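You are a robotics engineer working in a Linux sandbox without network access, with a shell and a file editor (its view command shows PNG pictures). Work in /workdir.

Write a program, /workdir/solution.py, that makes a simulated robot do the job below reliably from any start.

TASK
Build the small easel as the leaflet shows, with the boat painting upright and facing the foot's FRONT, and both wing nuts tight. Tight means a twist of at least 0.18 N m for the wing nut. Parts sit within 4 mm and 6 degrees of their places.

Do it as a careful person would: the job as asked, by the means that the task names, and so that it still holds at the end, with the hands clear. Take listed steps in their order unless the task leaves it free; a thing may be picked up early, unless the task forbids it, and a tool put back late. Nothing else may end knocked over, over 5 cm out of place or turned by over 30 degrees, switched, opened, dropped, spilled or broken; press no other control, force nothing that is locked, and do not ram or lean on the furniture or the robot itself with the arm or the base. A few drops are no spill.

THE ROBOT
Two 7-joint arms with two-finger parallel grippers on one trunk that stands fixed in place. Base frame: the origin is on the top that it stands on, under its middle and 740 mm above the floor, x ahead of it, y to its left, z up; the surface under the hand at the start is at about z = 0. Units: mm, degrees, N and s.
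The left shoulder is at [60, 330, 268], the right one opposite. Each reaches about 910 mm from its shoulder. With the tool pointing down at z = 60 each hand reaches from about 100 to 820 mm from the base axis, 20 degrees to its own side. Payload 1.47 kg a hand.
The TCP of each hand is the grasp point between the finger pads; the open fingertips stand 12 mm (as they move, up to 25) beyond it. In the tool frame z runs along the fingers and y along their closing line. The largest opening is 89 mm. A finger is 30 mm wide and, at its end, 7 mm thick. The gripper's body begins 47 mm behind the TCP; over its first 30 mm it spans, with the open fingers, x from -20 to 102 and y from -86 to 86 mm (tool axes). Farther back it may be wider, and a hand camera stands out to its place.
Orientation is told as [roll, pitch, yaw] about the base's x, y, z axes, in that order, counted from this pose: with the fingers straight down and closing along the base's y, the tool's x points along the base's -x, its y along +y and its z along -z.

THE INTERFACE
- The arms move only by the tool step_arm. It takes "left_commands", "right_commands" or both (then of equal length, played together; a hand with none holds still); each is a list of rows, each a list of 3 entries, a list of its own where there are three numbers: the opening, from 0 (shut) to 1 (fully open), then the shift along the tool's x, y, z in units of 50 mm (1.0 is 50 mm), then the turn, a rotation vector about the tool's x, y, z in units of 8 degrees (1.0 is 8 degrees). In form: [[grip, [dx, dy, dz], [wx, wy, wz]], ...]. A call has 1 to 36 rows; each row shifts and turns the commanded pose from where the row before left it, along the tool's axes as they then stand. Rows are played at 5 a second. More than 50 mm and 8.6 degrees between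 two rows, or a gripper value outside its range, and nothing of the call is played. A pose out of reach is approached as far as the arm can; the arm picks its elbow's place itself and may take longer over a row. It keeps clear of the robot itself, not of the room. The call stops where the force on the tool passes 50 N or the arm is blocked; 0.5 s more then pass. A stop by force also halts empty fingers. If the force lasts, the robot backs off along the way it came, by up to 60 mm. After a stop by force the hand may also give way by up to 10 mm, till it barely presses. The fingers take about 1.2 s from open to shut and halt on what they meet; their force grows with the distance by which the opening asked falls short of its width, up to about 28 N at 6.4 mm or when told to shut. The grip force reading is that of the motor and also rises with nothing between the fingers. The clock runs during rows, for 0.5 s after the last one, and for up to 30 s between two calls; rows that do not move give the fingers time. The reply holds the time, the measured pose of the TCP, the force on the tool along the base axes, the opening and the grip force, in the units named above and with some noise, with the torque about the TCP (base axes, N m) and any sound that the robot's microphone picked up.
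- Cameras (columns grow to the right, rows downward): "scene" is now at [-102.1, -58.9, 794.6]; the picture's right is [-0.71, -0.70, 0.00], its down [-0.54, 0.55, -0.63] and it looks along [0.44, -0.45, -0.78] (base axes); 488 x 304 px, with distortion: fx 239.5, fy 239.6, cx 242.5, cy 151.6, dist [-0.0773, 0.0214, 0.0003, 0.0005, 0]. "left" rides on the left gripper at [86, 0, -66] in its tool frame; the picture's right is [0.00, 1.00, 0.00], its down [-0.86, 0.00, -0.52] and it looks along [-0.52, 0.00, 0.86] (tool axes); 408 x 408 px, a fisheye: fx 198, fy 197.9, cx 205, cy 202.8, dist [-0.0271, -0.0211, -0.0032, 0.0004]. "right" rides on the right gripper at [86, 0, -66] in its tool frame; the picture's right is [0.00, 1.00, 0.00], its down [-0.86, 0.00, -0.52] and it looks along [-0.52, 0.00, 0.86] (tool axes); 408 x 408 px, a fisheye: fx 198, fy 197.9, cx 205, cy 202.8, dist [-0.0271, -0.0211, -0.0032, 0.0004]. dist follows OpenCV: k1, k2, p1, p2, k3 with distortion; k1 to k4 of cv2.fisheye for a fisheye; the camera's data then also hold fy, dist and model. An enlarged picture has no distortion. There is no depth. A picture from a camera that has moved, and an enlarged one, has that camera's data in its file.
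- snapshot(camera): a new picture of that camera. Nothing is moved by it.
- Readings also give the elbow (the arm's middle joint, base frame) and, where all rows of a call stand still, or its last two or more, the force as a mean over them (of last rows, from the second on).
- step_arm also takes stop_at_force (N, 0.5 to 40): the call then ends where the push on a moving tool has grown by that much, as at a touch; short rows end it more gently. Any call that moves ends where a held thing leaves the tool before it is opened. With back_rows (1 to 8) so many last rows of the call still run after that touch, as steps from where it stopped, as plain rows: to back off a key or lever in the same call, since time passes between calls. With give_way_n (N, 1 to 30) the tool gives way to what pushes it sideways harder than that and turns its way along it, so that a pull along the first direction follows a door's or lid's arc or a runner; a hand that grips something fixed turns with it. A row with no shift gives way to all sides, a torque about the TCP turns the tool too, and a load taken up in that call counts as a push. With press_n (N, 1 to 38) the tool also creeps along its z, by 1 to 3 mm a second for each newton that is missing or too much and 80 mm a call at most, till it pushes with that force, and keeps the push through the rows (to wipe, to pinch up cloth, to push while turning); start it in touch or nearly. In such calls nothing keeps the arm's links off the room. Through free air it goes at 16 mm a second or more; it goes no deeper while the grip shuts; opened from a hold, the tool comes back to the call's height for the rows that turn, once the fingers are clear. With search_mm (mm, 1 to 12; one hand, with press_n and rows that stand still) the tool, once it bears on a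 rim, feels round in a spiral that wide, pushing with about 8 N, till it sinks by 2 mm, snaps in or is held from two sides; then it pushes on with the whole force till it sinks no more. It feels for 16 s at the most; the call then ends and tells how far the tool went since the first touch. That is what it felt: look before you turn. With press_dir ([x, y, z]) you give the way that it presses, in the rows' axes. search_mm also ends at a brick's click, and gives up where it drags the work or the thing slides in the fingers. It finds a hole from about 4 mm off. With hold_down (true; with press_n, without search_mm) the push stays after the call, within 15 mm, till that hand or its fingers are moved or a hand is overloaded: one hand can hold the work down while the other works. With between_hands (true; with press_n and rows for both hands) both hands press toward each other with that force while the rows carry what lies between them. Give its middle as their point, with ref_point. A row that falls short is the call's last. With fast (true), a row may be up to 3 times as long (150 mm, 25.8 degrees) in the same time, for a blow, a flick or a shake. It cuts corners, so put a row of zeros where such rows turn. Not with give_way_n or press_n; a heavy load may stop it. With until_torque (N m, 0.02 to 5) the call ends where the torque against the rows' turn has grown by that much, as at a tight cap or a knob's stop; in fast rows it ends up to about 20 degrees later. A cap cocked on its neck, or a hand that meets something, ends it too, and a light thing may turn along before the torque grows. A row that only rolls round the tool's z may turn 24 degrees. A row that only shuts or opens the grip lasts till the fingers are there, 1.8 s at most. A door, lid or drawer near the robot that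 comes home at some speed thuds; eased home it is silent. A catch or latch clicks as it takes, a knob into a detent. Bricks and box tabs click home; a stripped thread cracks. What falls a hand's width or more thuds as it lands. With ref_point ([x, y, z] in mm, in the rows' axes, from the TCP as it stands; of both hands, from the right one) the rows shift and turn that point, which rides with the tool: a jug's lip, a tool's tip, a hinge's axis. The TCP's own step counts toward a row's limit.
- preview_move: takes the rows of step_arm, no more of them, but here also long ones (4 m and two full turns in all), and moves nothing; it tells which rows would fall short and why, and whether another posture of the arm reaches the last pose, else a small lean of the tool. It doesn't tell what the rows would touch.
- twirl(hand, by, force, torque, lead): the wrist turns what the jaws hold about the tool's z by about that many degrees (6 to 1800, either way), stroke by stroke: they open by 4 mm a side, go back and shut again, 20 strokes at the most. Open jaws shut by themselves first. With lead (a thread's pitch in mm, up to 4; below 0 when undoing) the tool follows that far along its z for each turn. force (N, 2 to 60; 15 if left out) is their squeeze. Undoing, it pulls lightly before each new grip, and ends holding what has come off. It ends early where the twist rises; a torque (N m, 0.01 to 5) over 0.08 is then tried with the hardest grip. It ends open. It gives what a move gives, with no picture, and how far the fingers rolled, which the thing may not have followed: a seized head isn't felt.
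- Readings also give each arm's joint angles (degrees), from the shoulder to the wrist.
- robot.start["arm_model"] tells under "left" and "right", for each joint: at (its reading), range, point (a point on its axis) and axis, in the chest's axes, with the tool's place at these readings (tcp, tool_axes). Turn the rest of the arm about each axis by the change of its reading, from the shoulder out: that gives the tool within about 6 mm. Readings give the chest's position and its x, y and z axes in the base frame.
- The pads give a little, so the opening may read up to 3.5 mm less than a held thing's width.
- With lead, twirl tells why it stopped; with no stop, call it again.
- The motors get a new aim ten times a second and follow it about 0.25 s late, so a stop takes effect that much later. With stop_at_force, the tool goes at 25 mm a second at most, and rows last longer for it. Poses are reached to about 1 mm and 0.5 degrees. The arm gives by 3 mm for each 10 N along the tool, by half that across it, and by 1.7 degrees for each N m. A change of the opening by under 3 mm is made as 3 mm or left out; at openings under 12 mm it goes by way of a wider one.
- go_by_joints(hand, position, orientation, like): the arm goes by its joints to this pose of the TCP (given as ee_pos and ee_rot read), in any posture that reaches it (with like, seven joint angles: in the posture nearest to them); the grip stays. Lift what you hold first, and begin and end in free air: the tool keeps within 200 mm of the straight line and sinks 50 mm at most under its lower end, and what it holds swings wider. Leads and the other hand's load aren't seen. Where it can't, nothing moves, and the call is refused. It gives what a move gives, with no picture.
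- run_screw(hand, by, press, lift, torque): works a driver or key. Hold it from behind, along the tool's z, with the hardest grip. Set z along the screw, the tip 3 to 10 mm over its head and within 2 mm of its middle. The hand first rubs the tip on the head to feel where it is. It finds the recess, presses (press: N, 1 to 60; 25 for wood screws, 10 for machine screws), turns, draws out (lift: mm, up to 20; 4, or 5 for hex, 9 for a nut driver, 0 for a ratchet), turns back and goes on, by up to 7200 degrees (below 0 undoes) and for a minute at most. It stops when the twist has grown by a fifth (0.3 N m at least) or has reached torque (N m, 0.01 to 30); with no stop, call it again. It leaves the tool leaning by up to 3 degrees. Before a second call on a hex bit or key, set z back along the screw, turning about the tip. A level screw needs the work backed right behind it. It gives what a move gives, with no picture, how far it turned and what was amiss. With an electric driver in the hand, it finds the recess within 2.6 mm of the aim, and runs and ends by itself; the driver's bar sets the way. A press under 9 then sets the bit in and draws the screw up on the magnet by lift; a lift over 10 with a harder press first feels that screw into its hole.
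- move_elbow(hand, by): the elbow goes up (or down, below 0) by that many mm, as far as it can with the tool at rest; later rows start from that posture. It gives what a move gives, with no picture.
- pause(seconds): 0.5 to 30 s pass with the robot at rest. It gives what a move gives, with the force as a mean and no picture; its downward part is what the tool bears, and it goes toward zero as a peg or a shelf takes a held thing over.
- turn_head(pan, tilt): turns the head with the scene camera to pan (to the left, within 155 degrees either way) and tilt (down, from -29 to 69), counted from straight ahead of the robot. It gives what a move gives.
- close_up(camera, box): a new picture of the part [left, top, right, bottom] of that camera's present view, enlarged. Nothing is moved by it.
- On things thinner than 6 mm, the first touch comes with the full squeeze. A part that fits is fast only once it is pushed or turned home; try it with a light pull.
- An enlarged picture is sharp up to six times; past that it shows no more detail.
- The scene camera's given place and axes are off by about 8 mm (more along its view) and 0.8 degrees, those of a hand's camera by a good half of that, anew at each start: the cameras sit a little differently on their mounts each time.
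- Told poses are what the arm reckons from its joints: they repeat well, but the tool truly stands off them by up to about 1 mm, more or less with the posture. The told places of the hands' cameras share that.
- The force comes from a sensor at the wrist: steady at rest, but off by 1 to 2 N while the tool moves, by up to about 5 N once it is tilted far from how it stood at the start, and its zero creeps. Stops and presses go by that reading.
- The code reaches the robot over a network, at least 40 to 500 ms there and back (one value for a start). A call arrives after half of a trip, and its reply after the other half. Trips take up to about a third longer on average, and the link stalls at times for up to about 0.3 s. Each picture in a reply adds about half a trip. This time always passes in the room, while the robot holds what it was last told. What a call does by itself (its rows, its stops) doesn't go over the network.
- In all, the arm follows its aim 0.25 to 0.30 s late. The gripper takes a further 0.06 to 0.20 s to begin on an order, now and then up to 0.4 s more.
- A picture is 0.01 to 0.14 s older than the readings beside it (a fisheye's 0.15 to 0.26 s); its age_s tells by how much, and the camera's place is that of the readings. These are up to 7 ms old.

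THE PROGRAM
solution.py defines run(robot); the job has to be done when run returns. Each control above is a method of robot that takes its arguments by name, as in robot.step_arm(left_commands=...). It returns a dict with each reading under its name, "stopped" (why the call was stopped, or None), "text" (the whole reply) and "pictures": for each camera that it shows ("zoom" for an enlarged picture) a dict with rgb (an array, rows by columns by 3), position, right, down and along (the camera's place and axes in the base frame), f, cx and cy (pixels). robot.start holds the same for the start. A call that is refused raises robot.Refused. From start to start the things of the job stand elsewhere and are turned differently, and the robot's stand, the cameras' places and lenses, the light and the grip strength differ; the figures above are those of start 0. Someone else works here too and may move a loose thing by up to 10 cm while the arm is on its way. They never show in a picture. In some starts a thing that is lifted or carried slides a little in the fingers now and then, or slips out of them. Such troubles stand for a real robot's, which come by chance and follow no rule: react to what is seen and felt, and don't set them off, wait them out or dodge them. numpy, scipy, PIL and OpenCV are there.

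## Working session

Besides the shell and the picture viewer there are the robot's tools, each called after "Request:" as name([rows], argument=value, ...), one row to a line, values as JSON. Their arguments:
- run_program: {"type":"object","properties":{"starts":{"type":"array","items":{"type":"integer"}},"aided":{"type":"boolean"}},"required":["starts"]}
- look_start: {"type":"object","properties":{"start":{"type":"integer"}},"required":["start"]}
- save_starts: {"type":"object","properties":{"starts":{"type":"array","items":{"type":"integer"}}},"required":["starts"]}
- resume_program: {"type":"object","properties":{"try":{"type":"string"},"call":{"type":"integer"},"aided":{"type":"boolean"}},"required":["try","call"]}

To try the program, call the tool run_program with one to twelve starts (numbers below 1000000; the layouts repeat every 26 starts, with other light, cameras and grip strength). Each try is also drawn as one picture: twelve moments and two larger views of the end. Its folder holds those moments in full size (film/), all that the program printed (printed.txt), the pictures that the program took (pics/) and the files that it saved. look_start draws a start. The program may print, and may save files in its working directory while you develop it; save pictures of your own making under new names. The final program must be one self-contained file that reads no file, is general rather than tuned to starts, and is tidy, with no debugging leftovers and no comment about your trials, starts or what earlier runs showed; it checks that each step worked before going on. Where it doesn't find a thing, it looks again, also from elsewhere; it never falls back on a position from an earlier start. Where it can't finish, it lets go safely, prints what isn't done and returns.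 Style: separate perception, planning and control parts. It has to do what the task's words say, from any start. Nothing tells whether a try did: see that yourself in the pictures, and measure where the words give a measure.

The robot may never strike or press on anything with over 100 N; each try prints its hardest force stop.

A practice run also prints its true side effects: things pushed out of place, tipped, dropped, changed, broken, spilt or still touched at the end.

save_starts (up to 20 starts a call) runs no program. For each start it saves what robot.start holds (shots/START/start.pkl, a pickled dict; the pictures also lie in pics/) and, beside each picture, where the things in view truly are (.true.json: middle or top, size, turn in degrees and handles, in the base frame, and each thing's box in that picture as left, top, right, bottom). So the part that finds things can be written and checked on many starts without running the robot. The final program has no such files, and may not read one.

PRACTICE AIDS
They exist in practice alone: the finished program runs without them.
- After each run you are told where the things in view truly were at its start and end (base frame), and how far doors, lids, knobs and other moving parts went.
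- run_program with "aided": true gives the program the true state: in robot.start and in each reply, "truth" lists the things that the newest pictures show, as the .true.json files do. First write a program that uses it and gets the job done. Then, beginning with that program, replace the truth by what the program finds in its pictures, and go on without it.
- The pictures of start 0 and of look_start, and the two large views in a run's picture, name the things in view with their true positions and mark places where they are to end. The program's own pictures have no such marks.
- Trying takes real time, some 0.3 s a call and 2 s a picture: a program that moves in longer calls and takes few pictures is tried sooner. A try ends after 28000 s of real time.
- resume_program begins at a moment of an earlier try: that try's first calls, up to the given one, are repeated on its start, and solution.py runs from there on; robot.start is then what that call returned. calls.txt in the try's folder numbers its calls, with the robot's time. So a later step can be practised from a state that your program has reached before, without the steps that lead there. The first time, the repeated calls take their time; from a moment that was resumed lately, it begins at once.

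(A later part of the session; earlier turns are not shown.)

Request:
run_program(starts=[156,142,143,144,145,146,147,148])

```text
start 156: the program ran to its end; ended at 1525 s after 879 calls; force stops 0; side effects: none; picture: runs/052_start156/film.png
truly, at the start (base frame, mm): easel foot middle [441.0, -492.0, 22.0], turned 25.0 degrees; notched back rail middle [219.0, -142.0, 13.0], turned -179.0 degrees; easel upright middle [452.0, -644.0, 7.0], turned 94.0 degrees; dipper cup middle [225.0, -65.0, 16.0], turned 47.0 degrees; easel upright middle [368.0, -701.0, 7.0], turned 92.0 degrees; dipper cup middle [219.0, -243.0, 16.0], turned 154.0 degrees; easel ledge middle [424.0, -778.0, 11.0], turned -3.0 degrees; small boat painting middle [331.0, -249.0, 68.0], turned 95.0 degrees; canvas clamp middle [512.0, -327.0, 11.0], turned -177.0 degrees; head rail middle [493.0, -247.0, 6.0], turned 176.0 degrees; wing nut middle [590.0, -140.0, 9.0], turned 97.0 degrees; wing nut middle [497.0, -73.0, 11.0], turned 175.0 degrees; canvas holder middle [331.0, -249.0, 15.0], turned 95.0 degrees; leaflet middle [78.0, -636.0, 133.0], turned 84.0 degrees
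truly, at the end (base frame, mm): easel foot middle [444.0, -490.0, 22.0], turned 24.0 degrees; notched back rail middle [422.0, -440.0, 17.0], turned -156.0 degrees; easel upright middle [510.0, -467.0, 125.0], turned -158.0 degrees; dipper cup middle [556.0, -462.0, 58.0], turned 74.0 degrees; easel upright middle [383.0, -523.0, 125.0], turned 24.0 degrees; dipper cup middle [350.0, -557.0, 58.0], turned 14.0 degrees; easel ledge middle [452.0, -507.0, 55.0], turned 24.0 degrees; small boat painting middle [453.0, -510.0, 116.0], turned 24.0 degrees; canvas clamp middle [450.0, -503.0, 179.0], turned 24.0 degrees; head rail middle [446.0, -495.0, 227.0], turned -155.0 degrees; wing nut middle [383.0, -523.0, 243.0], turned 33.0 degrees; wing nut middle [510.0, -467.0, 243.0], turned -148.0 degrees; leaflet middle [78.0, -636.0, 133.0], turned 84.0 degrees
[419] Setback: the arm was stopped on its way: stopped (right hand): the held thing left the tool; the commanded pose is now the measured one.
[879] The easel is built, and both wing nuts are tight.

start 142: the program ran to its end; ended at 1517 s after 970 calls; force stops 0; side effects: none; picture: runs/052_start142/film.png
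truly, at the start (base frame, mm): easel foot middle [586.0, -256.0, 22.0], turned 125.0 degrees; notched back rail middle [418.0, -46.0, 13.0], turned -119.0 degrees; easel upright middle [672.0, -379.0, 7.0], turned 133.0 degrees; dipper cup middle [158.0, -9.0, 16.0], turned -117.0 degrees; easel upright middle [757.0, -376.0, 7.0], turned 137.0 degrees; dipper cup middle [417.0, -337.0, 16.0], turned -33.0 degrees; easel ledge middle [783.0, -507.0, 11.0], turned -112.0 degrees; small boat painting middle [333.0, -175.0, 68.0], turned 150.0 degrees; canvas clamp middle [494.0, -91.0, 11.0], turned -142.0 degrees; head rail middle [738.0, -216.0, 6.0], turned 133.0 degrees; wing nut middle [408.0, 62.0, 9.0], turned -32.0 degrees; wing nut middle [265.0, -31.0, 9.0], turned -165.0 degrees; leaflet middle [401.0, -594.0, 133.0], turned 133.0 degrees; canvas holder middle [333.0, -175.0, 15.0], turned 150.0 degrees
truly, at the end (base frame, mm): easel foot middle [587.0, -254.0, 22.0], turned 126.0 degrees; notched back rail middle [542.0, -287.0, 17.0], turned 126.0 degrees; easel upright middle [631.0, -308.0, 125.0], turned -56.0 degrees; dipper cup middle [538.0, -149.0, 58.0], turned -117.0 degrees; easel upright middle [550.0, -195.0, 125.0], turned -55.0 degrees; dipper cup middle [669.0, -334.0, 58.0], turned -71.0 degrees; easel ledge middle [601.0, -244.0, 55.0], turned 126.0 degrees; small boat painting middle [612.0, -253.0, 116.0], turned 127.0 degrees; canvas clamp middle [598.0, -246.0, 179.0], turned 126.0 degrees; head rail middle [591.0, -252.0, 227.0], turned 127.0 degrees; wing nut middle [550.0, -195.0, 243.0], turned 78.0 degrees; wing nut middle [631.0, -308.0, 243.0], turned -123.0 degrees; leaflet middle [401.0, -594.0, 133.0], turned 133.0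 degrees
[112] Setback: the canvas clamp is not where it was.
[462] Setback: the painting is not between the fingers.
[970] The easel is built, and both wing nuts are tight.

start 143: the program ran to its end; ended at 1374 s after 889 calls; force stops 0; side effects: none; picture: runs/052_start143/film.png
truly, at the start (base frame, mm): easel foot middle [545.0, -270.0, 22.0], turned 159.0 degrees; notched back rail middle [217.0, -47.0, 13.0], turned -135.0 degrees; easel upright middle [683.0, -338.0, 7.0], turned 137.0 degrees; dipper cup middle [231.0, 48.0, 16.0], turned -90.0 degrees; easel upright middle [724.0, -384.0, 7.0], turned 131.0 degrees; dipper cup middle [178.0, 92.0, 16.0], turned -131.0 degrees; easel ledge middle [764.0, -537.0, 11.0], turned 70.0 degrees; small boat painting middle [292.0, -181.0, 68.0], turned 110.0 degrees; canvas clamp middle [468.0, -96.0, 11.0], turned -134.0 degrees; head rail middle [376.0, -35.0, 6.0], turned -120.0 degrees; wing nut middle [323.0, 81.0, 11.0], turned -138.0 degrees; wing nut middle [369.0, 59.0, 11.0], turned -130.0 degrees; leaflet middle [387.0, -548.0, 133.0], turned 127.0 degrees; canvas holder middle [292.0, -181.0, 15.0], turned 110.0 degrees
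truly, at the end (base frame, mm): easel foot middle [546.0, -270.0, 22.0], turned 158.0 degrees; notched back rail middle [525.0, -321.0, 17.0], turned 158.0 degrees; easel upright middle [612.0, -292.0, 125.0], turned -24.0 degrees; dipper cup middle [659.0, -295.0, 58.0], turned -153.0 degrees; easel upright middle [483.0, -240.0, 125.0], turned 156.0 degrees; dipper cup middle [449.0, -207.0, 58.0], turned -75.0 degrees; easel ledge middle [552.0, -254.0, 55.0], turned 158.0 degrees; small boat painting middle [553.0, -251.0, 116.0], turned 157.0 degrees; canvas clamp middle [551.0, -258.0, 179.0], turned 158.0 degrees; head rail middle [547.0, -266.0, 227.0], turned 158.0 degrees; wing nut middle [483.0, -240.0, 243.0], turned -115.0 degrees; wing nut middle [612.0, -292.0, 243.0], turned -115.0 degrees; leaflet middle [387.0, -548.0, 133.0], turned 127.0 degrees
[153] Setback: the arm was stopped on its way: stopped (right hand): the held thing left the tool; the commanded pose is now the measured one.
[309] Setback: the arm was stopped on its way: stopped (right hand): the held thing left the tool; the commanded pose is now the measured one.
[529] Setback: the arm was stopped on its way: stopped (right hand): the held thing left the tool; the commanded pose is now the measured one.
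[889] The easel is built, and both wing nuts are tight.

start 144: the program ran to its end; ended at 1194 s after 946 calls; force stops 0; side effects: none; picture: runs/052_start144/film.png
truly, at the start (base frame, mm): easel foot middle [570.0, -256.0, 22.0], turned -172.0 degrees; notched back rail middle [389.0, -9.0, 13.0], turned -121.0 degrees; easel upright middle [695.0, -352.0, 7.0], turned 137.0 degrees; dipper cup middle [546.0, 33.0, 16.0], turned -132.0 degrees; easel upright middle [722.0, -409.0, 7.0], turned 138.0 degrees; dipper cup middle [432.0, -350.0, 16.0], turned -26.0 degrees; easel ledge middle [773.0, -505.0, 11.0], turned -153.0 degrees; small boat painting middle [301.0, -177.0, 68.0], turned 122.0 degrees; canvas clamp middle [652.0, -103.0, 11.0], turned -47.0 degrees; head rail middle [427.0, -88.0, 6.0], turned -131.0 degrees; wing nut middle [411.0, 121.0, 11.0], turned -169.0 degrees; wing nut middle [368.0, 70.0, 11.0], turned -132.0 degrees; leaflet middle [411.0, -587.0, 133.0], turned 138.0 degrees; canvas holder middle [301.0, -177.0, 15.0], turned 122.0 degrees
truly, at the end (base frame, mm): 
[162] Setback: the arm was stopped on its way: stopped (right hand): the held thing left the tool; the commanded pose is now the measured one.
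[197] Setback: the back rail has gone from between the fingers.
[341] Setback: the back rail does not go down into its place.
[491] Setback: the back rail does not go down into its place.
[500] Setback: something lies where the back rail was to go.
[641] Setback: the back rail does not go down into its place.
[793] Setback: the back rail does not go down into its place.
[934] Setback: the back rail does not go down into its place.
[946] Not done: the back rail is not fitted; the upright is not fitted; the upright is not fitted; the ledge is not fitted; the painting is not fitted; the canvas clamp is not fitted; the head rail is not fitted; the wing nut is not fitted; the wing nut is not fitted; the dipper cup is not fitted; the dipper cup is not fitted.

start 145: the program ran to its end; ended at 1349 s after 815 calls; force stops 0; side effects: none; picture: runs/052_start145/film.png
truly, at the start (base frame, mm): easel foot middle [578.0, -311.0, 22.0], turned -133.0 degrees; notched back rail middle [402.0, -37.0, 13.0], turned -133.0 degrees; easel upright middle [717.0, -386.0, 7.0], turned 148.0 degrees; dipper cup middle [171.0, -78.0, 16.0], turned -174.0 degrees; easel upright middle [710.0, -537.0, 7.0], turned 135.0 degrees; dipper cup middle [286.0, -30.0, 16.0], turned -48.0 degrees; easel ledge middle [784.0, -634.0, 11.0], turned 47.0 degrees; small boat painting middle [340.0, -288.0, 68.0], turned 127.0 degrees; canvas clamp middle [481.0, -184.0, 11.0], turned -128.0 degrees; head rail middle [404.0, -142.0, 6.0], turned -139.0 degrees; wing nut middle [399.0, 63.0, 11.0], turned -143.0 degrees; wing nut middle [350.0, 32.0, 9.0], turned 103.0 degrees; leaflet middle [361.0, -608.0, 133.0], turned 133.0 degrees; canvas holder middle [340.0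, -288.0, 15.0], turned 127.0 degrees
truly, at the end (base frame, mm): easel foot middle [580.0, -310.0, 22.0], turned -134.0 degrees; notched back rail middle [620.0, -348.0, 17.0], turned -134.0 degrees; easel upright middle [528.0, -356.0, 125.0], turned -135.0 degrees; dipper cup middle [644.0, -213.0, 58.0], turned -146.0 degrees; easel upright middle [625.0, -256.0, 125.0], turned -136.0 degrees; dipper cup middle [487.0, -376.0, 58.0], turned -103.0 degrees; easel ledge middle [567.0, -297.0, 55.0], turned -134.0 degrees; small boat painting middle [564.0, -295.0, 116.0], turned -134.0 degrees; canvas clamp middle [570.0, -300.0, 179.0], turned -134.0 degrees; head rail middle [577.0, -306.0, 227.0], turned -133.0 degrees; wing nut middle [528.0, -356.0, 243.0], turned -126.0 degrees; wing nut middle [625.0, -256.0, 243.0], turned -126.0 degrees; canvas holder middle [340.0, -288.0, 15.0], turned 127.0 degrees
[815] The easel is built, and both wing nuts are tight.

start 146: the program ran to its end; ended at 1314 s after 841 calls; force stops 0; side effects: none; picture: runs/052_start146/film.png
truly, at the start (base frame, mm): easel foot middle [613.0, -380.0, 22.0], turned -59.0 degrees; notched back rail middle [442.0, -113.0, 13.0], turned 27.0 degrees; easel upright middle [741.0, -461.0, 7.0], turned 137.0 degrees; dipper cup middle [646.0, -185.0, 16.0], turned -57.0 degrees; easel upright middle [800.0, -479.0, 7.0], turned 137.0 degrees; dipper cup middle [356.0, 26.0, 16.0], turned 32.0 degrees; easel ledge middle [835.0, -592.0, 11.0], turned -121.0 degrees; small boat painting middle [369.0, -319.0, 68.0], turned 139.0 degrees; canvas clamp middle [509.0, -222.0, 11.0], turned -131.0 degrees; head rail middle [246.0, -191.0, 6.0], turned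 30.0 degrees; wing nut middle [442.0, -7.0, 9.0], turned 139.0 degrees; wing nut middle [355.0, -59.0, 9.0], turned -30.0 degrees; leaflet middle [443.0, -643.0, 133.0], turned 143.0 degrees; canvas holder middle [369.0, -319.0, 15.0], turned 139.0 degrees
truly, at the end (base frame, mm): easel foot middle [615.0, -380.0, 22.0], turned -59.0 degrees; notched back rail middle [662.0, -352.0, 17.0], turned -59.0 degrees; easel upright middle [575.0, -323.0, 125.0], turned -61.0 degrees; dipper cup middle [540.0, -294.0, 58.0], turned -98.0 degrees; easel upright middle [646.0, -443.0, 125.0], turned -60.0 degrees; dipper cup middle [655.0, -489.0, 58.0], turned -27.0 degrees; easel ledge middle [599.0, -390.0, 55.0], turned -60.0 degrees; small boat painting middle [596.0, -391.0, 116.0], turned -59.0 degrees; canvas clamp middle [603.0, -388.0, 179.0], turned -59.0 degrees; head rail middle [610.0, -382.0, 227.0], turned -59.0 degrees; wing nut middle [646.0, -443.0, 243.0], turned -128.0 degrees; wing nut middle [575.0, -323.0, 243.0], turned 48.0 degrees; leaflet middle [443.0, -643.0, 133.0], turned 143.0 degrees; canvas holder middle [369.0, -319.0, 15.0], turned 139.0 degrees
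[841] The easel is built, and both wing nuts are tight.

start 147: the program ran to its end; ended at 1136 s after 764 calls; force stops 0; side effects: none; picture: runs/052_start147/film.png
truly, at the start (base frame, mm): easel foot middle [514.0, -213.0, 22.0], turned 45.0 degrees; notched back rail middle [324.0, 50.0, 13.0], turned -142.0 degrees; easel upright middle [628.0, -288.0, 7.0], turned 138.0 degrees; dipper cup middle [188.0, 96.0, 16.0], turned 49.0 degrees; easel upright middle [665.0, -325.0, 7.0], turned 135.0 degrees; dipper cup middle [306.0, 231.0, 16.0], turned -57.0 degrees; easel ledge middle [775.0, -396.0, 11.0], turned -116.0 degrees; small boat painting middle [231.0, -91.0, 68.0], turned 103.0 degrees; canvas clamp middle [424.0, -20.0, 11.0], turned -132.0 degrees; head rail middle [618.0, -102.0, 6.0], turned -37.0 degrees; wing nut middle [438.0, 94.0, 9.0], turned -137.0 degrees; wing nut middle [250.0, 67.0, 11.0], turned -88.0 degrees; leaflet middle [408.0, -493.0, 133.0], turned 156.0 degrees; canvas holder middle [231.0, -91.0, 15.0], turned 103.0 degrees
truly, at the end (base frame, mm): easel foot middle [515.0, -213.0, 22.0], turned 45.0 degrees; notched back rail middle [476.0, -174.0, 17.0], turned -135.0 degrees; easel upright middle [469.0, -265.0, 125.0], turned 43.0 degrees; dipper cup middle [609.0, -147.0, 58.0], turned 53.0 degrees; easel upright middle [568.0, -167.0, 125.0], turned -136.0 degrees; dipper cup middle [449.0, -306.0, 58.0], turned -151.0 degrees; easel ledge middle [527.0, -225.0, 55.0], turned 45.0 degrees; small boat painting middle [529.0, -228.0, 116.0], turned 45.0 degrees; canvas clamp middle [525.0, -222.0, 179.0], turned 45.0 degrees; head rail middle [518.0, -216.0, 227.0], turned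 46.0 degrees; wing nut middle [469.0, -265.0, 243.0], turned -108.0 degrees; wing nut middle [568.0, -167.0, 243.0], turned -106.0 degrees; leaflet middle [408.0, -493.0, 133.0], turned 156.0 degrees
[764] The easel is built, and both wing nuts are tight.

start 148: the program ran to its end; ended at 1214 s after 815 calls; force stops 0; side effects: none; picture: runs/052_start148/film.png
truly, at the start (base frame, mm): easel foot middle [572.0, -278.0, 22.0], turned 153.0 degrees; notched back rail middle [418.0, -3.0, 13.0], turned 49.0 degrees; easel upright middle [692.0, -358.0, 7.0], turned 137.0 degrees; dipper cup middle [274.0, -16.0, 16.0], turned 71.0 degrees; easel upright middle [766.0, -376.0, 7.0], turned 140.0 degrees; dipper cup middle [167.0, -160.0, 16.0], turned -51.0 degrees; easel ledge middle [821.0, -495.0, 11.0], turned 68.0 degrees; small boat painting middle [322.0, -194.0, 68.0], turned 163.0 degrees; canvas clamp middle [534.0, -88.0, 11.0], turned -136.0 degrees; head rail middle [452.0, -62.0, 6.0], turned -133.0 degrees; wing nut middle [385.0, 93.0, 11.0], turned -136.0 degrees; wing nut middle [358.0, 18.0, 11.0], turned -94.0 degrees; leaflet middle [446.0, -521.0, 133.0], turned 141.0 degrees; canvas holder middle [322.0, -194.0, 15.0], turned 163.0 degrees
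truly, at the end (base frame, mm): easel foot middle [573.0, -278.0, 22.0], turned 153.0 degrees; notched back rail middle [548.0, -327.0, 17.0], turned -27.0 degrees; easel upright middle [513.0, -242.0, 125.0], turned 151.0 degrees; dipper cup middle [482.0, -207.0, 58.0], turned 107.0 degrees; easel upright middle [637.0, -305.0, 125.0], turned -29.0 degrees; dipper cup middle [683.0, -312.0, 58.0], turned -180.0 degrees; easel ledge middle [581.0, -262.0, 55.0], turned 153.0 degrees; small boat painting middle [583.0, -259.0, 116.0], turned 153.0 degrees; canvas clamp middle [579.0, -266.0, 179.0], turned 152.0 degrees; head rail middle [576.0, -274.0, 227.0], turned 153.0 degrees; wing nut middle [513.0, -242.0, 243.0], turned -113.0 degrees; wing nut middle [637.0, -305.0, 243.0], turned -118.0 degrees; leaflet middle [446.0, -521.0, 133.0], turned 141.0 degrees
[815] The easel is built, and both wing nuts are tight.
```

```bash
cd /workdir/runs; grep -n "" 052_start142/log.txt | sed -n '/plan painting/,/plan head rail/p' | cut -c1-200; tail -14 052_start142/log.txt
```

```text
96:[446] plan painting 1.0 1.48 38 [ 24. -23.   0. 146.   9.  63.  49.] [ 7. 25.  0. 85.  9. 74. 58.]
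97:[453] sight#47 painting sup 0.80 n 175 [-0.29  0.06 -0.14 -0.01 -0.02  0.29]
98:[459] sight#48 painting sup 0.99 n 131 [ 0.55  0.33 -0.13 -0.02 -0.01 -0.25]
99:[461] closed 16.0 [-0.3 -0.3  0.2] [-0.25  0.81 -0.1   0.06  0.06 -0.26]
100:Setback: the painting is not between the fingers.
101:[462] SETBACK the painting is not between the fingers stopped in row 4 (right hand): the held thing left the tool; the commanded pose is now the measured one [ 334.3 -177.   175.6] 0.0
102:final back rail 6 0.84 735 [-0.1  0.7 -0.1  0.  -0.1  0.1] False
103:final ledge 6 0.87 2511 [-0.4 -0.5 -0.7  0.1 -0.   0. ] False
104:final upright 6 0.87 1095 [-0.1  0.1  0.2  0.  -0.   0.1] False
105:final upright 6 0.93 1171 [ 0.   0.1  0.2  0.  -0.1 -0.1] False
106:[500] plan painting 1.0 1.62 38 [  31.  -29.    0.  151.    0.   58. -119.] [  12.   20.    0.   94.    0.   66. -114.]
107:[507] sight#49 painting sup 0.91 n 198 [ 0.17 -0.5  -0.17  0.01  0.01 -0.11]
108:[513] sight#50 painting sup 0.94 n 120 [ 0.04  0.24 -0.19 -0.01 -0.02  0.11]
109:[515] closed 16.0 [-0.3 -0.1 -0.2] [-0.86 -0.44 -0.09  0.1  -0.1   0.21]
110:[529] socket#51 ledge sup 1.00 n 382 [ 0.28 -0.69  0.3  -0.05  0.03  0.02]
111:    [(1.0, 0.73, [-0.5, 0.2, 0.1]), (1.0, 0.778, [-0.7, 1.2, 0.2]), (1.0, 0.822, [-1.0, 1.9, 0.2])]
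112:[531] SLID#52 painting sup 1.00 n 69 [-0.74 -0.6   1.16 -0.16  0.17 -0.12]
113:[536] down [-0.52 -0.58  4.65 -0.16  0.13 -0.03] [-0.2 -0.2 -1.3] [ 0.04 -0.01  0.02] True
114:    [(0.95, 0.463, [-0.2, 0.4, 0.1]), (0.99, 0.809, [-0.5, 3.4, 1.3]), (0.92, 0.653, [2.5, -7.1, 0.1])]
115:[539] SLID#53 painting sup 0.99 n 74 [-0.48  0.07  3.37  0.06  1.3  -0.01]
116:[543] down [-0.57 -1.28 -0.45  0.   -0.07  0.38] [-1.3 -1.1  3.9] [0.15 0.25 0.01] False
117:    [(1.0, 0.902, [-0.2, -0.0, 0.2]), (1.0, 0.906, [-0.2, 0.0, 0.2]), (0.96, 0.737, [4.4, -1.2, -2.3])]
118:[546] hold#54 painting sup 1.00 n 74 [-0.17 -0.25 -0.02  0.07  0.17 -0.08]
119:[551] sight#55 painting sup 0.98 n 204 [ 0.    0.6  -0.07  0.    0.    0.61]
120:[551] confirm True 0.61 0.61
121:[551] plan canvas clamp 0.0 0.26 68 [ 25.  25.   0. 108.   0.  46. -15.] [ 9. 13.  0. 90.  0. 77. 63.]
122:[558] sight#56 canvas clamp sup 1.00 n 312 [-0.68  0.31 -0.35  0.05 -0.05 -0.03]
123:[564] sight#57 canvas clamp sup 1.00 n 173 [-0.02 -0.16 -0.12  0.02 -0.02  0.04]
124:[566] closed 46.1 [ 0.  -0.2 -0.1] [ 0.7  -0.07 -0.64 -0.1   0.    0.03]
125:[579] socket#58 upright sup 0.97 n 241 [-2.33  2.09  0.24 -0.05  0.08 -0.5 ]
126:[579] socket#59 upright sup 0.99 n 162 [-1.56  1.74  0.6   0.01  0.13  0.26]
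127:    [(0.76, 0.501, [0.4, 1.1, -0.6]), (0.98, 0.825, [0.7, 4.4, 0.7]), (0.96, 0.834, [0.7, 4.3, 0.7])]
128:[581] SLID#60 canvas clamp sup 0.98 n 102 [ 0.66  0.12  4.37 -0.04  0.74 -0.15]
129:[586] down [-0.95 -1.22 -1.19 -0.06  0.44 -0.2 ] [-0.3 -0.5  2.3] [-0.05 -0.04  0.03] False
130:    [(0.89, 0.615, [-0.0, 0.1, -0.0]), (0.85, 0.62, [-0.0, 0.5, 0.1]), (0.86, 0.626, [-0.0, 0.5, 0.2])]
131:[589] hold#61 canvas clamp sup 0.89 n 73 [-0.04  0.12  0.1   0.02 -0.03 -0.09]
132:[594] sight#62 canvas clamp sup 0.97 n 286 [ 0.42  0.29 -0.21 -0.01 -0.01 -0.11]
133:[594] confirm True 0.55 0.11
134:[594] plan head rail 0.0 0.14 46 [10. 54.  0. 60.  0. 66. 57.] [ 8. 11.  0. 92.  0. 76. 62.]
[959] sight#93 dipper cup sup 0.82 n 223 [ 0.47  0.51 -0.1   0.01 -0.01  0.23]
[959] confirm True 0.7 0.23
final back rail 4 0.89 560 [-0.4  0.2  0.1 -0.2 -0.1  0.3] False
final ledge 4 0.86 653 [ 0.2  0.3 -0.  -0.1 -0.1  0. ] False
final upright 4 0.87 406 [ 0.6 -0.2 -0.1 -0.1  0.1 -0.4] False
final head rail 4 0.94 590 [-0.2  0.2  0.2 -0.1 -0.   0.8] False
final upright 4 0.93 410 [-0.1  0.2  0.  -0.1  0.1 -0.1] False
final wing nut 4 0.85 617 [  0.7   0.3  -5.2  -0.    0.  110.4] False
final wing nut 4 0.84 636 [ -0.2   0.7  -5.1  -0.    0.  132.7] False
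final dipper cup 4 0.86 279 [ 0.4 -0.8 -0.1  0.1  0.  -0. ] False
final dipper cup 4 0.85 295 [ 0.9  0.7 -0.1 -0.   0.1 -0. ] False
final canvas clamp 4 0.92 602 [-0.1  0.6  0.1 -0.  -0.1 -0.1] False
final painting 4 0.54 305 [ 0.8  1.5  0.9 -0.5 -0.1  0.2] False
The easel is built, and both wing nuts are tight.
```

```bash
cd /workdir/runs; sed -n 1,100p 052_start144/log.txt | cut -c1-180
```

```text
   recognise [('dipper cup', 0, 0.45)] -> none
calib 7 [-0.18 -5.36  3.6  -0.01  0.3   0.23  3.06 -3.76 -4.41 -0.01 -0.02 -0.19] [0.2 0.2 0.3 0.4 0.6 0.5 0.8] [np.float64(0.99), np.float64(0.95), np.float64(0.97), np.float64(0.
[118] move ledge False 1.51 [-17.  54.   0.  63.  13.  52. -51.]
[124] sight#1 ledge sup 0.92 n 788 [-0.01  0.34 -0.22  0.02 -0.03  0.02]
[130] sight#2 ledge sup 0.81 n 295 [-0.15  0.19 -0.01 -0.    0.01  0.01]
[132] closed 54.1 [-0.5 -0.3  0.7] [ 0.12  0.57 -0.14  0.01 -0.03 -0.03]
    [(0.82, 0.533, [0.2, -0.2, 0.0]), (0.82, 0.527, [0.2, -0.3, -0.0]), (0.83, 0.547, [0.4, -0.3, -0.1])]
[137] hold#3 ledge sup 0.82 n 359 [ 0.17 -0.26 -0.19  0.01  0.02 -0.05]
[141] put [ 0.23  0.36 -0.02 -0.11  0.12  0.07] [-0.5  0.1  0.5]
[146] sight#4 ledge sup 0.86 n 772 [-0.71  0.05 -0.19 -0.01 -0.02  0.07]
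[146] plan back rail 0.0 0.14 38 [ 44.  11.   0. 130.   0.  39. -15.] [  2.  20.   0. 116.   0.  43.  -6.]
[152] sight#5 back rail sup 0.99 n 203 [ 0.24  0.46 -0.16  0.01 -0.   -0.11]
[158] sight#6 back rail sup 1.00 n 102 [ 0.07 -0.16 -0.11 -0.02  0.01  0.06]
[160] closed 16.1 [-0.3  0.   0.3] [ 0.36 -0.11  0.07 -0.21  0.01  0.01]
Setback: the arm was stopped on its way: stopped (right hand): the held thing left the tool; the commanded pose is now the measured one.
[162] SETBACK the arm was stopped on its way: stopped (right hand): the held thing left the tool; the commanded pose is now the measured one stopped (right hand): the held thing le
[185] plan back rail 0.0 0.58 38 [ 41.  10.   0. 130.   0.  39. -10.] [  2.  20.   0. 116.   0.  43.  -6.]
[191] sight#7 back rail sup 0.67 n 141 [ 0.56  1.76 -0.04  0.   -0.    0.03]
[197] sight#8 back rail sup 0.11 n 11 [ 5.13 -4.    0.01  0.   -0.   -0.65]
Setback: the back rail has gone from between the fingers.
[197] SETBACK the back rail has gone from between the fingers None [408.1 -30.8  29. ] 38.4
doubtful back rail 0.0
[218] plan back rail 0.0 1.05 38 [ 49.   5.   0. 137.   0.  37.  -0.] [  2.  20.   0. 116.   0.  43.  -6.]
[224] sight#9 back rail sup 0.67 n 141 [-1.98 -1.28 -0.04  0.   -0.   -0.09]
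[230] sight#10 back rail sup 0.57 n 60 [ 0.32  0.1  -0.16 -0.    0.    0.19]
[232] closed 16.1 [-0.1 -0.1  0.5] [-0.63  0.47 -0.43 -0.1   0.    0.12]
[244] socket#11 foot sup 1.00 n 402 [-0.23  0.04  0.03  0.01  0.08  0.01]
    [(0.55, 0.269, [0.4, 0.3, -0.1]), (0.93, 0.524, [-0.0, 3.7, -6.5]), (0.94, 0.573, [-0.2, 3.0, -8.2])]
[246] SLID#12 back rail sup 0.93 n 50 [-0.   -0.54  3.7  -0.06 -6.46 -0.  ]
[251] down [ 0.28 -0.27 10.59 -0.04 -0.26  0.16] [ 0.1 -0.1  0.1] [ 0.04  0.   -0.02] True
    [(0.87, 0.626, [-0.8, 0.2, -0.0]), (0.92, 0.512, [-1.4, 2.5, -5.4]), (0.94, 0.596, [-1.5, 0.3, -8.5])]
[254] hold#13 back rail sup 0.87 n 46 [-0.81 -0.05  0.17 -0.   -0.04  0.05]
[258] down [-0.05 -0.12 10.44  0.06 -0.    0.4 ] [0.6 0.4 0.7] [-0.02  0.12 -0.06] True
    [(0.94, 0.688, [-0.7, 0.1, -0.0]), (0.91, 0.635, [-0.8, 2.4, -2.8]), (0.96, 0.691, [-1.1, -1.1, -6.1])]
[261] hold#14 back rail sup 0.94 n 48 [-0.74  0.39  0.12  0.03 -0.02  0.02]
[265] down [-0.05 -0.61 10.22  0.04 -0.02 -0.32] [-0.1  0.1  0.8] [ 0.02  0.09 -0.03] True
    [(0.96, 0.722, [-0.2, 0.1, -0.1]), (0.92, 0.547, [-0.2, 1.1, -6.9]), (0.94, 0.604, [-0.2, -0.5, -8.7])]
[268] hold#15 back rail sup 0.96 n 49 [-0.24 -0.05  0.1  -0.   -0.06  0.04]
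[272] down [ 0.58  0.09 10.23  0.04 -0.18  0.14] [-0.3  0.2  0.3] [-0.01  0.08 -0.05] True
    [(0.96, 0.731, [0.1, 0.1, -0.1]), (0.98, 0.669, [-0.0, 0.4, -4.3]), (0.98, 0.695, [-0.1, -1.1, -6.0])]
[275] hold#16 back rail sup 0.96 n 49 [ 0.1  -0.03  0.05 -0.   -0.06 -0.02]
[279] down [-0.85 -0.46 10.08  0.04 -0.15  0.17] [-0.2 -0.3  0.6] [ 0.01  0.05 -0.03] True
    [(0.92, 0.703, [-0.2, 0.1, -0.0]), (1.0, 0.668, [-0.3, 0.6, -3.8]), (1.0, 0.706, [-0.4, -0.4, -5.2])]
[282] hold#17 back rail sup 0.92 n 46 [-0.22 -0.04  0.06 -0.   -0.03 -0.06]
[286] down [ 0.26 -0.62 10.02  0.05 -0.18 -0.27] [ 0.3 -0.2  0.7] [0.   0.07 0.  ] True
    [(0.92, 0.72, [0.1, 0.1, -0.1]), (0.94, 0.678, [-0.0, 0.3, -4.3]), (0.94, 0.699, [-0.0, -0.1, -4.9])]
[289] hold#18 back rail sup 0.92 n 46 [ 0.07 -0.01  0.07 -0.   -0.05  0.11]
[293] down [-0.4   0.67 10.05  0.05 -0.23  0.12] [0.2 0.1 0.6] [ 0.    0.04 -0.03] True
    [(0.94, 0.729, [0.1, 0.0, -0.0]), (1.0, 0.684, [0.0, 0.1, -4.4]), (0.96, 0.717, [0.0, -0.3, -5.2])]
[296] hold#19 back rail sup 0.94 n 48 [ 0.08 -0.12  0.02 -0.01 -0.03  0.11]
resync 1.15 0.4
[302] down [-0.12 -0.99 10.03  0.15 -0.06  0.4 ] [ 0.4 -0.1  0.5] [ 0.05  0.05 -0.02] True
    [(0.9, 0.697, [0.2, 0.0, -0.0]), (0.98, 0.654, [0.1, -0.1, -4.8]), (0.96, 0.702, [0.1, -1.1, -6.1])]
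[305] hold#20 back rail sup 0.90 n 46 [ 0.18 -0.03  0.03 -0.   -0.05 -0.12]
[309] down [ 0.89  0.3  10.   -0.24 -0.01 -0.04] [0.2 0.3 0.6] [-0.02  0.07 -0.02] True
    [(0.85, 0.736, [-0.4, 0.1, -0.0]), (0.96, 0.638, [-0.5, 1.3, -3.9]), (0.96, 0.708, [-0.6, 0.1, -5.2])]
[312] hold#21 back rail sup 0.85 n 44 [-0.44  0.28  0.08  0.02 -0.02  0.18]
resync 1.19 0.54
[318] down [-1.74  0.54  9.92  0.14 -0.03  0.14] [0.3 0.  0.3] [ 0.04 -0.01 -0.03] True
    [(0.92, 0.733, [0.1, 0.0, -0.0]), (0.98, 0.658, [-0.0, -0.3, -4.6]), (0.98, 0.689, [0.0, -1.3, -6.1])]
[321] hold#22 back rail sup 0.92 n 46 [ 0.1  -0.11  0.   -0.01 -0.04 -0.07]
resync 1.39 0.31
[327] down [ 0.71 -1.79  9.82 -0.25 -0.07  0.25] [0.4 0.1 1. ] [-0.05  0.1  -0.01] True
    [(0.9, 0.694, [0.3, 0.0, -0.0]), (0.94, 0.635, [0.2, -0.0, -4.3]), (0.96, 0.722, [0.2, -1.4, -6.3])]
[330] hold#23 back rail sup 0.90 n 46 [ 0.3  -0.09  0.01 -0.01 -0.04 -0.13]
resync 1.26 0.31
resync 1.06 0.33
resync 1.09 0.43
[338] down [ 0.86  1.72  9.81  0.25 -0.21 -0.68] [-0.2 -0.4  0.8] [-0.03 -0.03 -0.01] True
    [(0.92, 0.684, [-0.3, 0.1, -0.0]), (0.94, 0.524, [-0.2, 1.1, -6.2]), (0.96, 0.578, [-0.1, -0.5, -8.1])]
[341] hold#24 back rail sup 0.92 n 46 [-0.28 -0.06  0.07 -0.   -0.04 -0.03]
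Setback: the back rail does not go down into its place.
[341] SETBACK the back rail does not go down into its place None [ 576.  -312.6   50.8] 16.1
[348] put [ 0.38 -0.31 -2.52 -0.05 -0.25 -0.18] [ 0.4 -0.2  0.8]
[353] sight#25 back rail sup 0.64 n 131 [ 0.17  0.23 -0.04  0.   -0.   -0.08]
[365] plan back rail 1.0 1.16 38 [ 49.   2.   0. 142.   0.  37.  -0.] [  2.  17.   0. 121.   0.  42.  -7.]
[372] sight#26 back rail sup 0.63 n 129 [-0.84 -0.59 -0.04 -0.    0.   -0.09]
[378] sight#27 back rail sup 0.60 n 61 [-0.73 -1.05 -0.08 -0.01  0.01  0.11]
[380] closed 16.1 [ 0.2 -0.4  0.2] [ 1.32  0.1  -0.39  0.1  -0.09  0.07]
[392] socket#28 foot sup 1.00 n 450 [ 0.02 -1.91 -0.12 -0.02  0.03 -0.29]
    [(0.58, 0.37, [0.1, 0.1, -0.1]), (0.65, 0.45, [0.5, -1.2, -3.7]), (0.66, 0.477, [1.8, -1.0, -7.2])]
[394] SLID#29 back rail sup 0.65 n 61 [ 0.52 -0.31 -1.2  -0.03 -3.65 -0.05]
[399] down [ 0.16 -0.32 17.74  0.03  0.15 -0.02] [0.  0.  0.1] [-0.01  0.01 -0.01] True
    [(0.6, 0.431, [-0.4, 0.2, -0.1]), (0.68, 0.452, [0.2, -4.2, -6.1]), (0.74, 0.512, [1.4, -3.0, -7.9])]
[402] hold#30 back rail sup 0.60 n 56 [-0.45  0.02  0.16  0.   -0.11 -0.21]
[406] down [-0.14 -0.06 15.34  0.03  0.03  0.19] [-0.2  0.2 -0.1] [-0.03  0.   -0.01] True
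    [(0.62, 0.397, [-0.6, 0.2, -0.1]), (0.67, 0.44, [0.1, -5.0, -7.0]), (0.74, 0.495, [1.1, -3.9, -8.5])]
[409] SLID#31 back rail sup 0.67 n 63 [ 0.11  0.11 -4.97 -0.02 -7.04  0.13]
resync 4.5 0.51
resync 4.06 0.6
resync 2.33 0.18
[417] down [-1.07 -0.64 17.38  0.04  0.29 -0.23] [-0.5  0.   1.1] [ 0.01 -0.08  0.01] True
    [(0.48, 0.282, [-0.0, 0.0, -0.0]), (0.68, 0.42, [-0.2, 0.3, -7.3]), (0.73, 0.46, [0.6, 0.8, -8.4])]
[420] SLID#32 back rail sup 0.68 n 67 [-0.18  0.03  0.27 -0.01 -7.3   0.06]
resync 2.98 0.18
resync 1.96 0.25
[428] down [-0.43  0.77 22.39  0.05  0.49 -0.39] [ 0.  -0.4  1.1] [ 0.03  0.   -0.01] True
    [(0.78, 0.481, [-0.7, 0.4, -0.2]), (0.81, 0.629, [0.0, 1.7, -1.6]), (0.86, 0.649, [0.5, 1.9, -2.2])]
[431] SLID#33 back rail sup 0.81 n 54 [ 0.05 -0.16  1.67 -0.02 -1.6  -0.05]
[435] down [-1.43 -0.27 21.49  0.07  0.49  0.15] [-0.2 -0.1 -0.1] [-0.02  0.   -0.03] True
```

View /workdir/runs/052_start144/film.png

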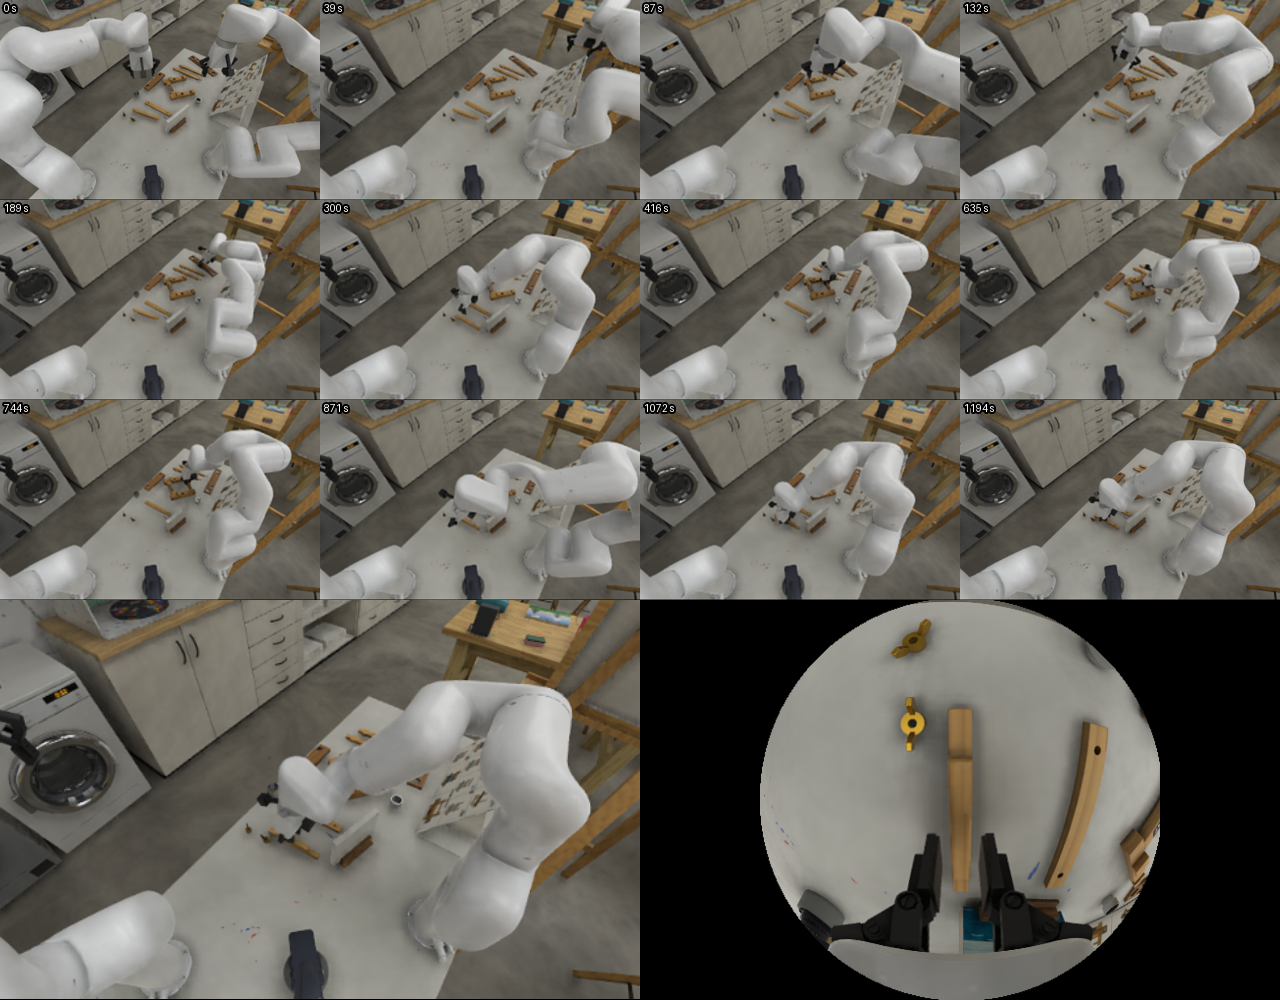

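```bash
cd /workdir/runs; for f in 04[3-6]*/log.txt 052*/log.txt; do awk -v f=$f '/ plan | move /{p=$0; sub(/\[[ -][ -]*[0-9].*/,"",p)} /closed/{c=$1} /SETBACK/&&/left the tool|not between/{print f,"|",substr(p,1,34),"| closed",c,"slip",$1,$(NF-3),$(NF-2),$(NF-1)}' $f; done; echo; grep -c SLID 052*/log.txt 046*/log.txt; grep -B3 -A3 SETBACK 052_start143/log.txt 052_start156/log.txt | cut -c1-150
```

```text
043_start41/log.txt | [150] plan back rail 0.0 0.14 38  | closed [165] slip [166] left_elbow: [-33.8, 291.2,
044_start40/log.txt | [523] plan wing nut 0.0 1.1 26  | closed [538] slip [564] 638.6 -241.1 267.8]
044_start41/log.txt | [539] move wing nut False 3.16  | closed [554] slip [556] 479.8 -145.8 201.9]
044_start41/log.txt | [587] move wing nut False 2.5  | closed [602] slip [602] 491.4 -220.8 29.1]
044_start41/log.txt | [628] plan wing nut 0.0 0.81 26  | closed [643] slip [670] 623.6 -257.1 269.9]
045_start130/log.txt | [536] move wing nut False 3.35 [18 | closed [550] slip [550] 604.6 -135.3 35.4]
045_start130/log.txt | [630] move wing nut False 3.79 [18 | closed [644] slip [644] 597.1 -139.4 31.3]
045_start130/log.txt | [687] move wing nut False 4.02  | closed [702] slip [702] 587.2 -124.9 28.8]
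045_start130/log.txt | [745] move wing nut False 3.0  | closed [761] slip [761] 569.7 -118.1 32.5]
045_start134/log.txt | [613] plan wing nut 0.0 0.83 26 [1 | closed [627] slip [629] 624.3 -220.8 314.3]
046_start136/log.txt | [236] plan upright 1 2.27 42  | closed [251] slip [352] 749.8 -436. 61.6]
046_start136/log.txt | [929] plan dipper cup 1.0 1.38 59  | closed [944] slip [945] [207.3 -29.6 91.9]
052_start142/log.txt | [446] plan painting 1.0 1.48 38  | closed [461] slip [462] 334.3 -177. 175.6]
052_start143/log.txt | [134] plan back rail 0.0 0.77 38  | closed [150] slip [153] [316.9 -36.9 120.6]
052_start143/log.txt | [293] plan ledge 0.0 1.43 76  | closed [307] slip [309] 722.4 -430.6 201.9]
052_start143/log.txt | [513] plan wing nut 0.0 0.52 26  | closed [527] slip [529] [446.3 -18.1 183.8]
052_start144/log.txt | [146] plan back rail 0.0 0.14 38  | closed [160] slip [162] 496.8 -116.9 120.2]
052_start156/log.txt | [402] plan head rail 0.0 0.21 46  | closed [417] slip [419] 513.8 -306.3 162.1]

052_start142/log.txt:7
052_start143/log.txt:2
052_start144/log.txt:17
052_start145/log.txt:3
052_start146/log.txt:2
052_start147/log.txt:1
052_start148/log.txt:6
052_start156/log.txt:7
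046_start136/log.txt:8
046_start137/log.txt:2
046_start138/log.txt:8
046_start139/log.txt:0
046_start140/log.txt:4
046_start141/log.txt:1
046_start156/log.txt:0
046_start161/log.txt:1
052_start143/log.txt-[148] sight#5 back rail sup 0.99 n 95 [ 0.17  0.28 -0.09 -0.02  0.02  0.04]
052_start143/log.txt-[150] closed 16.1 [-0.3  0.  -0.2] [-0.31  0.16 -0.29  0.21  0.01  0.03]
052_start143/log.txt-Setback: the arm was stopped on its way: stopped (right hand): the held thing left the tool; the commanded pose is now the measur
052_start143/log.txt:[153] SETBACK the arm was stopped on its way: stopped (right hand): the held thing left the tool; the commanded pose is now the m
052_start143/log.txt-[175] plan back rail 2.0 2.17 38 [ 52.  -2.   0. 146.  -0.  36.  27.] [  0.  15.   0. 124.   0.  41.  22.]
052_start143/log.txt-[181] sight#6 back rail sup 0.99 n 214 [ 0.57  0.42 -0.06 -0.    0.   -0.07]
052_start143/log.txt-[187] sight#7 back rail sup 1.00 n 98 [-0.19  0.05 -0.06 -0.02  0.03 -0.01]
--
052_start143/log.txt-[305] sight#25 ledge sup 0.89 n 342 [-0.41  0.39 -0.04 -0.02 -0.01  0.06]
052_start143/log.txt-[307] closed 53.9 [-0.7  0.3  1. ] [ 0.17 -0.39  0.1  -0.01 -0.05  0.16]
052_start143/log.txt-Setback: the arm was stopped on its way: stopped (right hand): the held thing left the tool; the commanded pose is now the measur
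052_start143/log.txt:[309] SETBACK the arm was stopped on its way: stopped (right hand): the held thing left the tool; the commanded pose is now the m
052_start143/log.txt-final upright 8 0.82 1876 [-0.   0.2  0.2  0.1 -0.1  0. ] False
052_start143/log.txt-final upright 8 0.81 1692 [-0.1 -0.1  0.2 -0.  -0.1 -0. ] False
052_start143/log.txt-final back rail 8 0.73 1000 [-0.1 -0.2 -0.  -0.1 -0.1  0. ] False
--
052_start143/log.txt-[525] sight#54 wing nut sup 0.99 n 147 [-0.18 -0.08 -0.   -0.01  0.    0.2 ]
052_start143/log.txt-[527] closed 3.8 [-0.2  0.2  0.5] [ 0.27 -0.04 -0.37  0.21 -0.19  0.34]
052_start143/log.txt-Setback: the arm was stopped on its way: stopped (right hand): the held thing left the tool; the commanded pose is now the measur
052_start143/log.txt:[529] SETBACK the arm was stopped on its way: stopped (right hand): the held thing left the tool; the commanded pose is now the m
052_start143/log.txt-final canvas clamp 6 0.86 1084 [-0.6 -0.1  0.  -0.1 -0.2  0.1] False
052_start143/log.txt-final head rail 6 0.91 1114 [-0.3  0.   0.3 -0.  -0.1  0.2] False
052_start143/log.txt-final upright 6 0.87 647 [ 0.1 -0.2 -0.5  0.1  0.1  0. ] False
--
052_start156/log.txt-[415] sight#44 head rail sup 1.00 n 148 [-0.06 -0.18 -0.03  0.    0.04 -0.01]
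052_start156/log.txt-[417] closed 24.1 [-0.6  0.3 -0.3] [-0.01 -0.04  0.72  0.11 -0.17 -0.1 ]
052_start156/log.txt-Setback: the arm was stopped on its way: stopped (right hand): the held thing left the tool; the commanded pose is now the measur
052_start156/log.txt:[419] SETBACK the arm was stopped on its way: stopped (right hand): the held thing left the tool; the commanded pose is now the m
052_start156/log.txt-doubtful dipper cup 0.74
052_start156/log.txt-final canvas clamp 8 0.86 1579 [-0.  -0.2  0.  -0.   0.  -0.1] False
052_start156/log.txt-final back rail 8 0.82 590 [-0.2 -0.3  0.  -0.2 -0.   0.3] False
```

```bash
cd /workdir/runs; python -c "
import cv2,numpy as np,glob
fs=['n048_sight','n050_sight','n052_SLID','n054_hold']
a=np.hstack([cv2.imread('052_start142/'+f+'.jpg')[:,-612:] for f in fs[1:]])
b=np.hstack([cv2.imread('052_start142/n055_sight.jpg'),cv2.imread('052_start142/n049_sight.jpg')[:,-612:]])
cv2.imwrite('/tmp/m.png',np.vstack([a,b]))"
```

```text
(no output)
```

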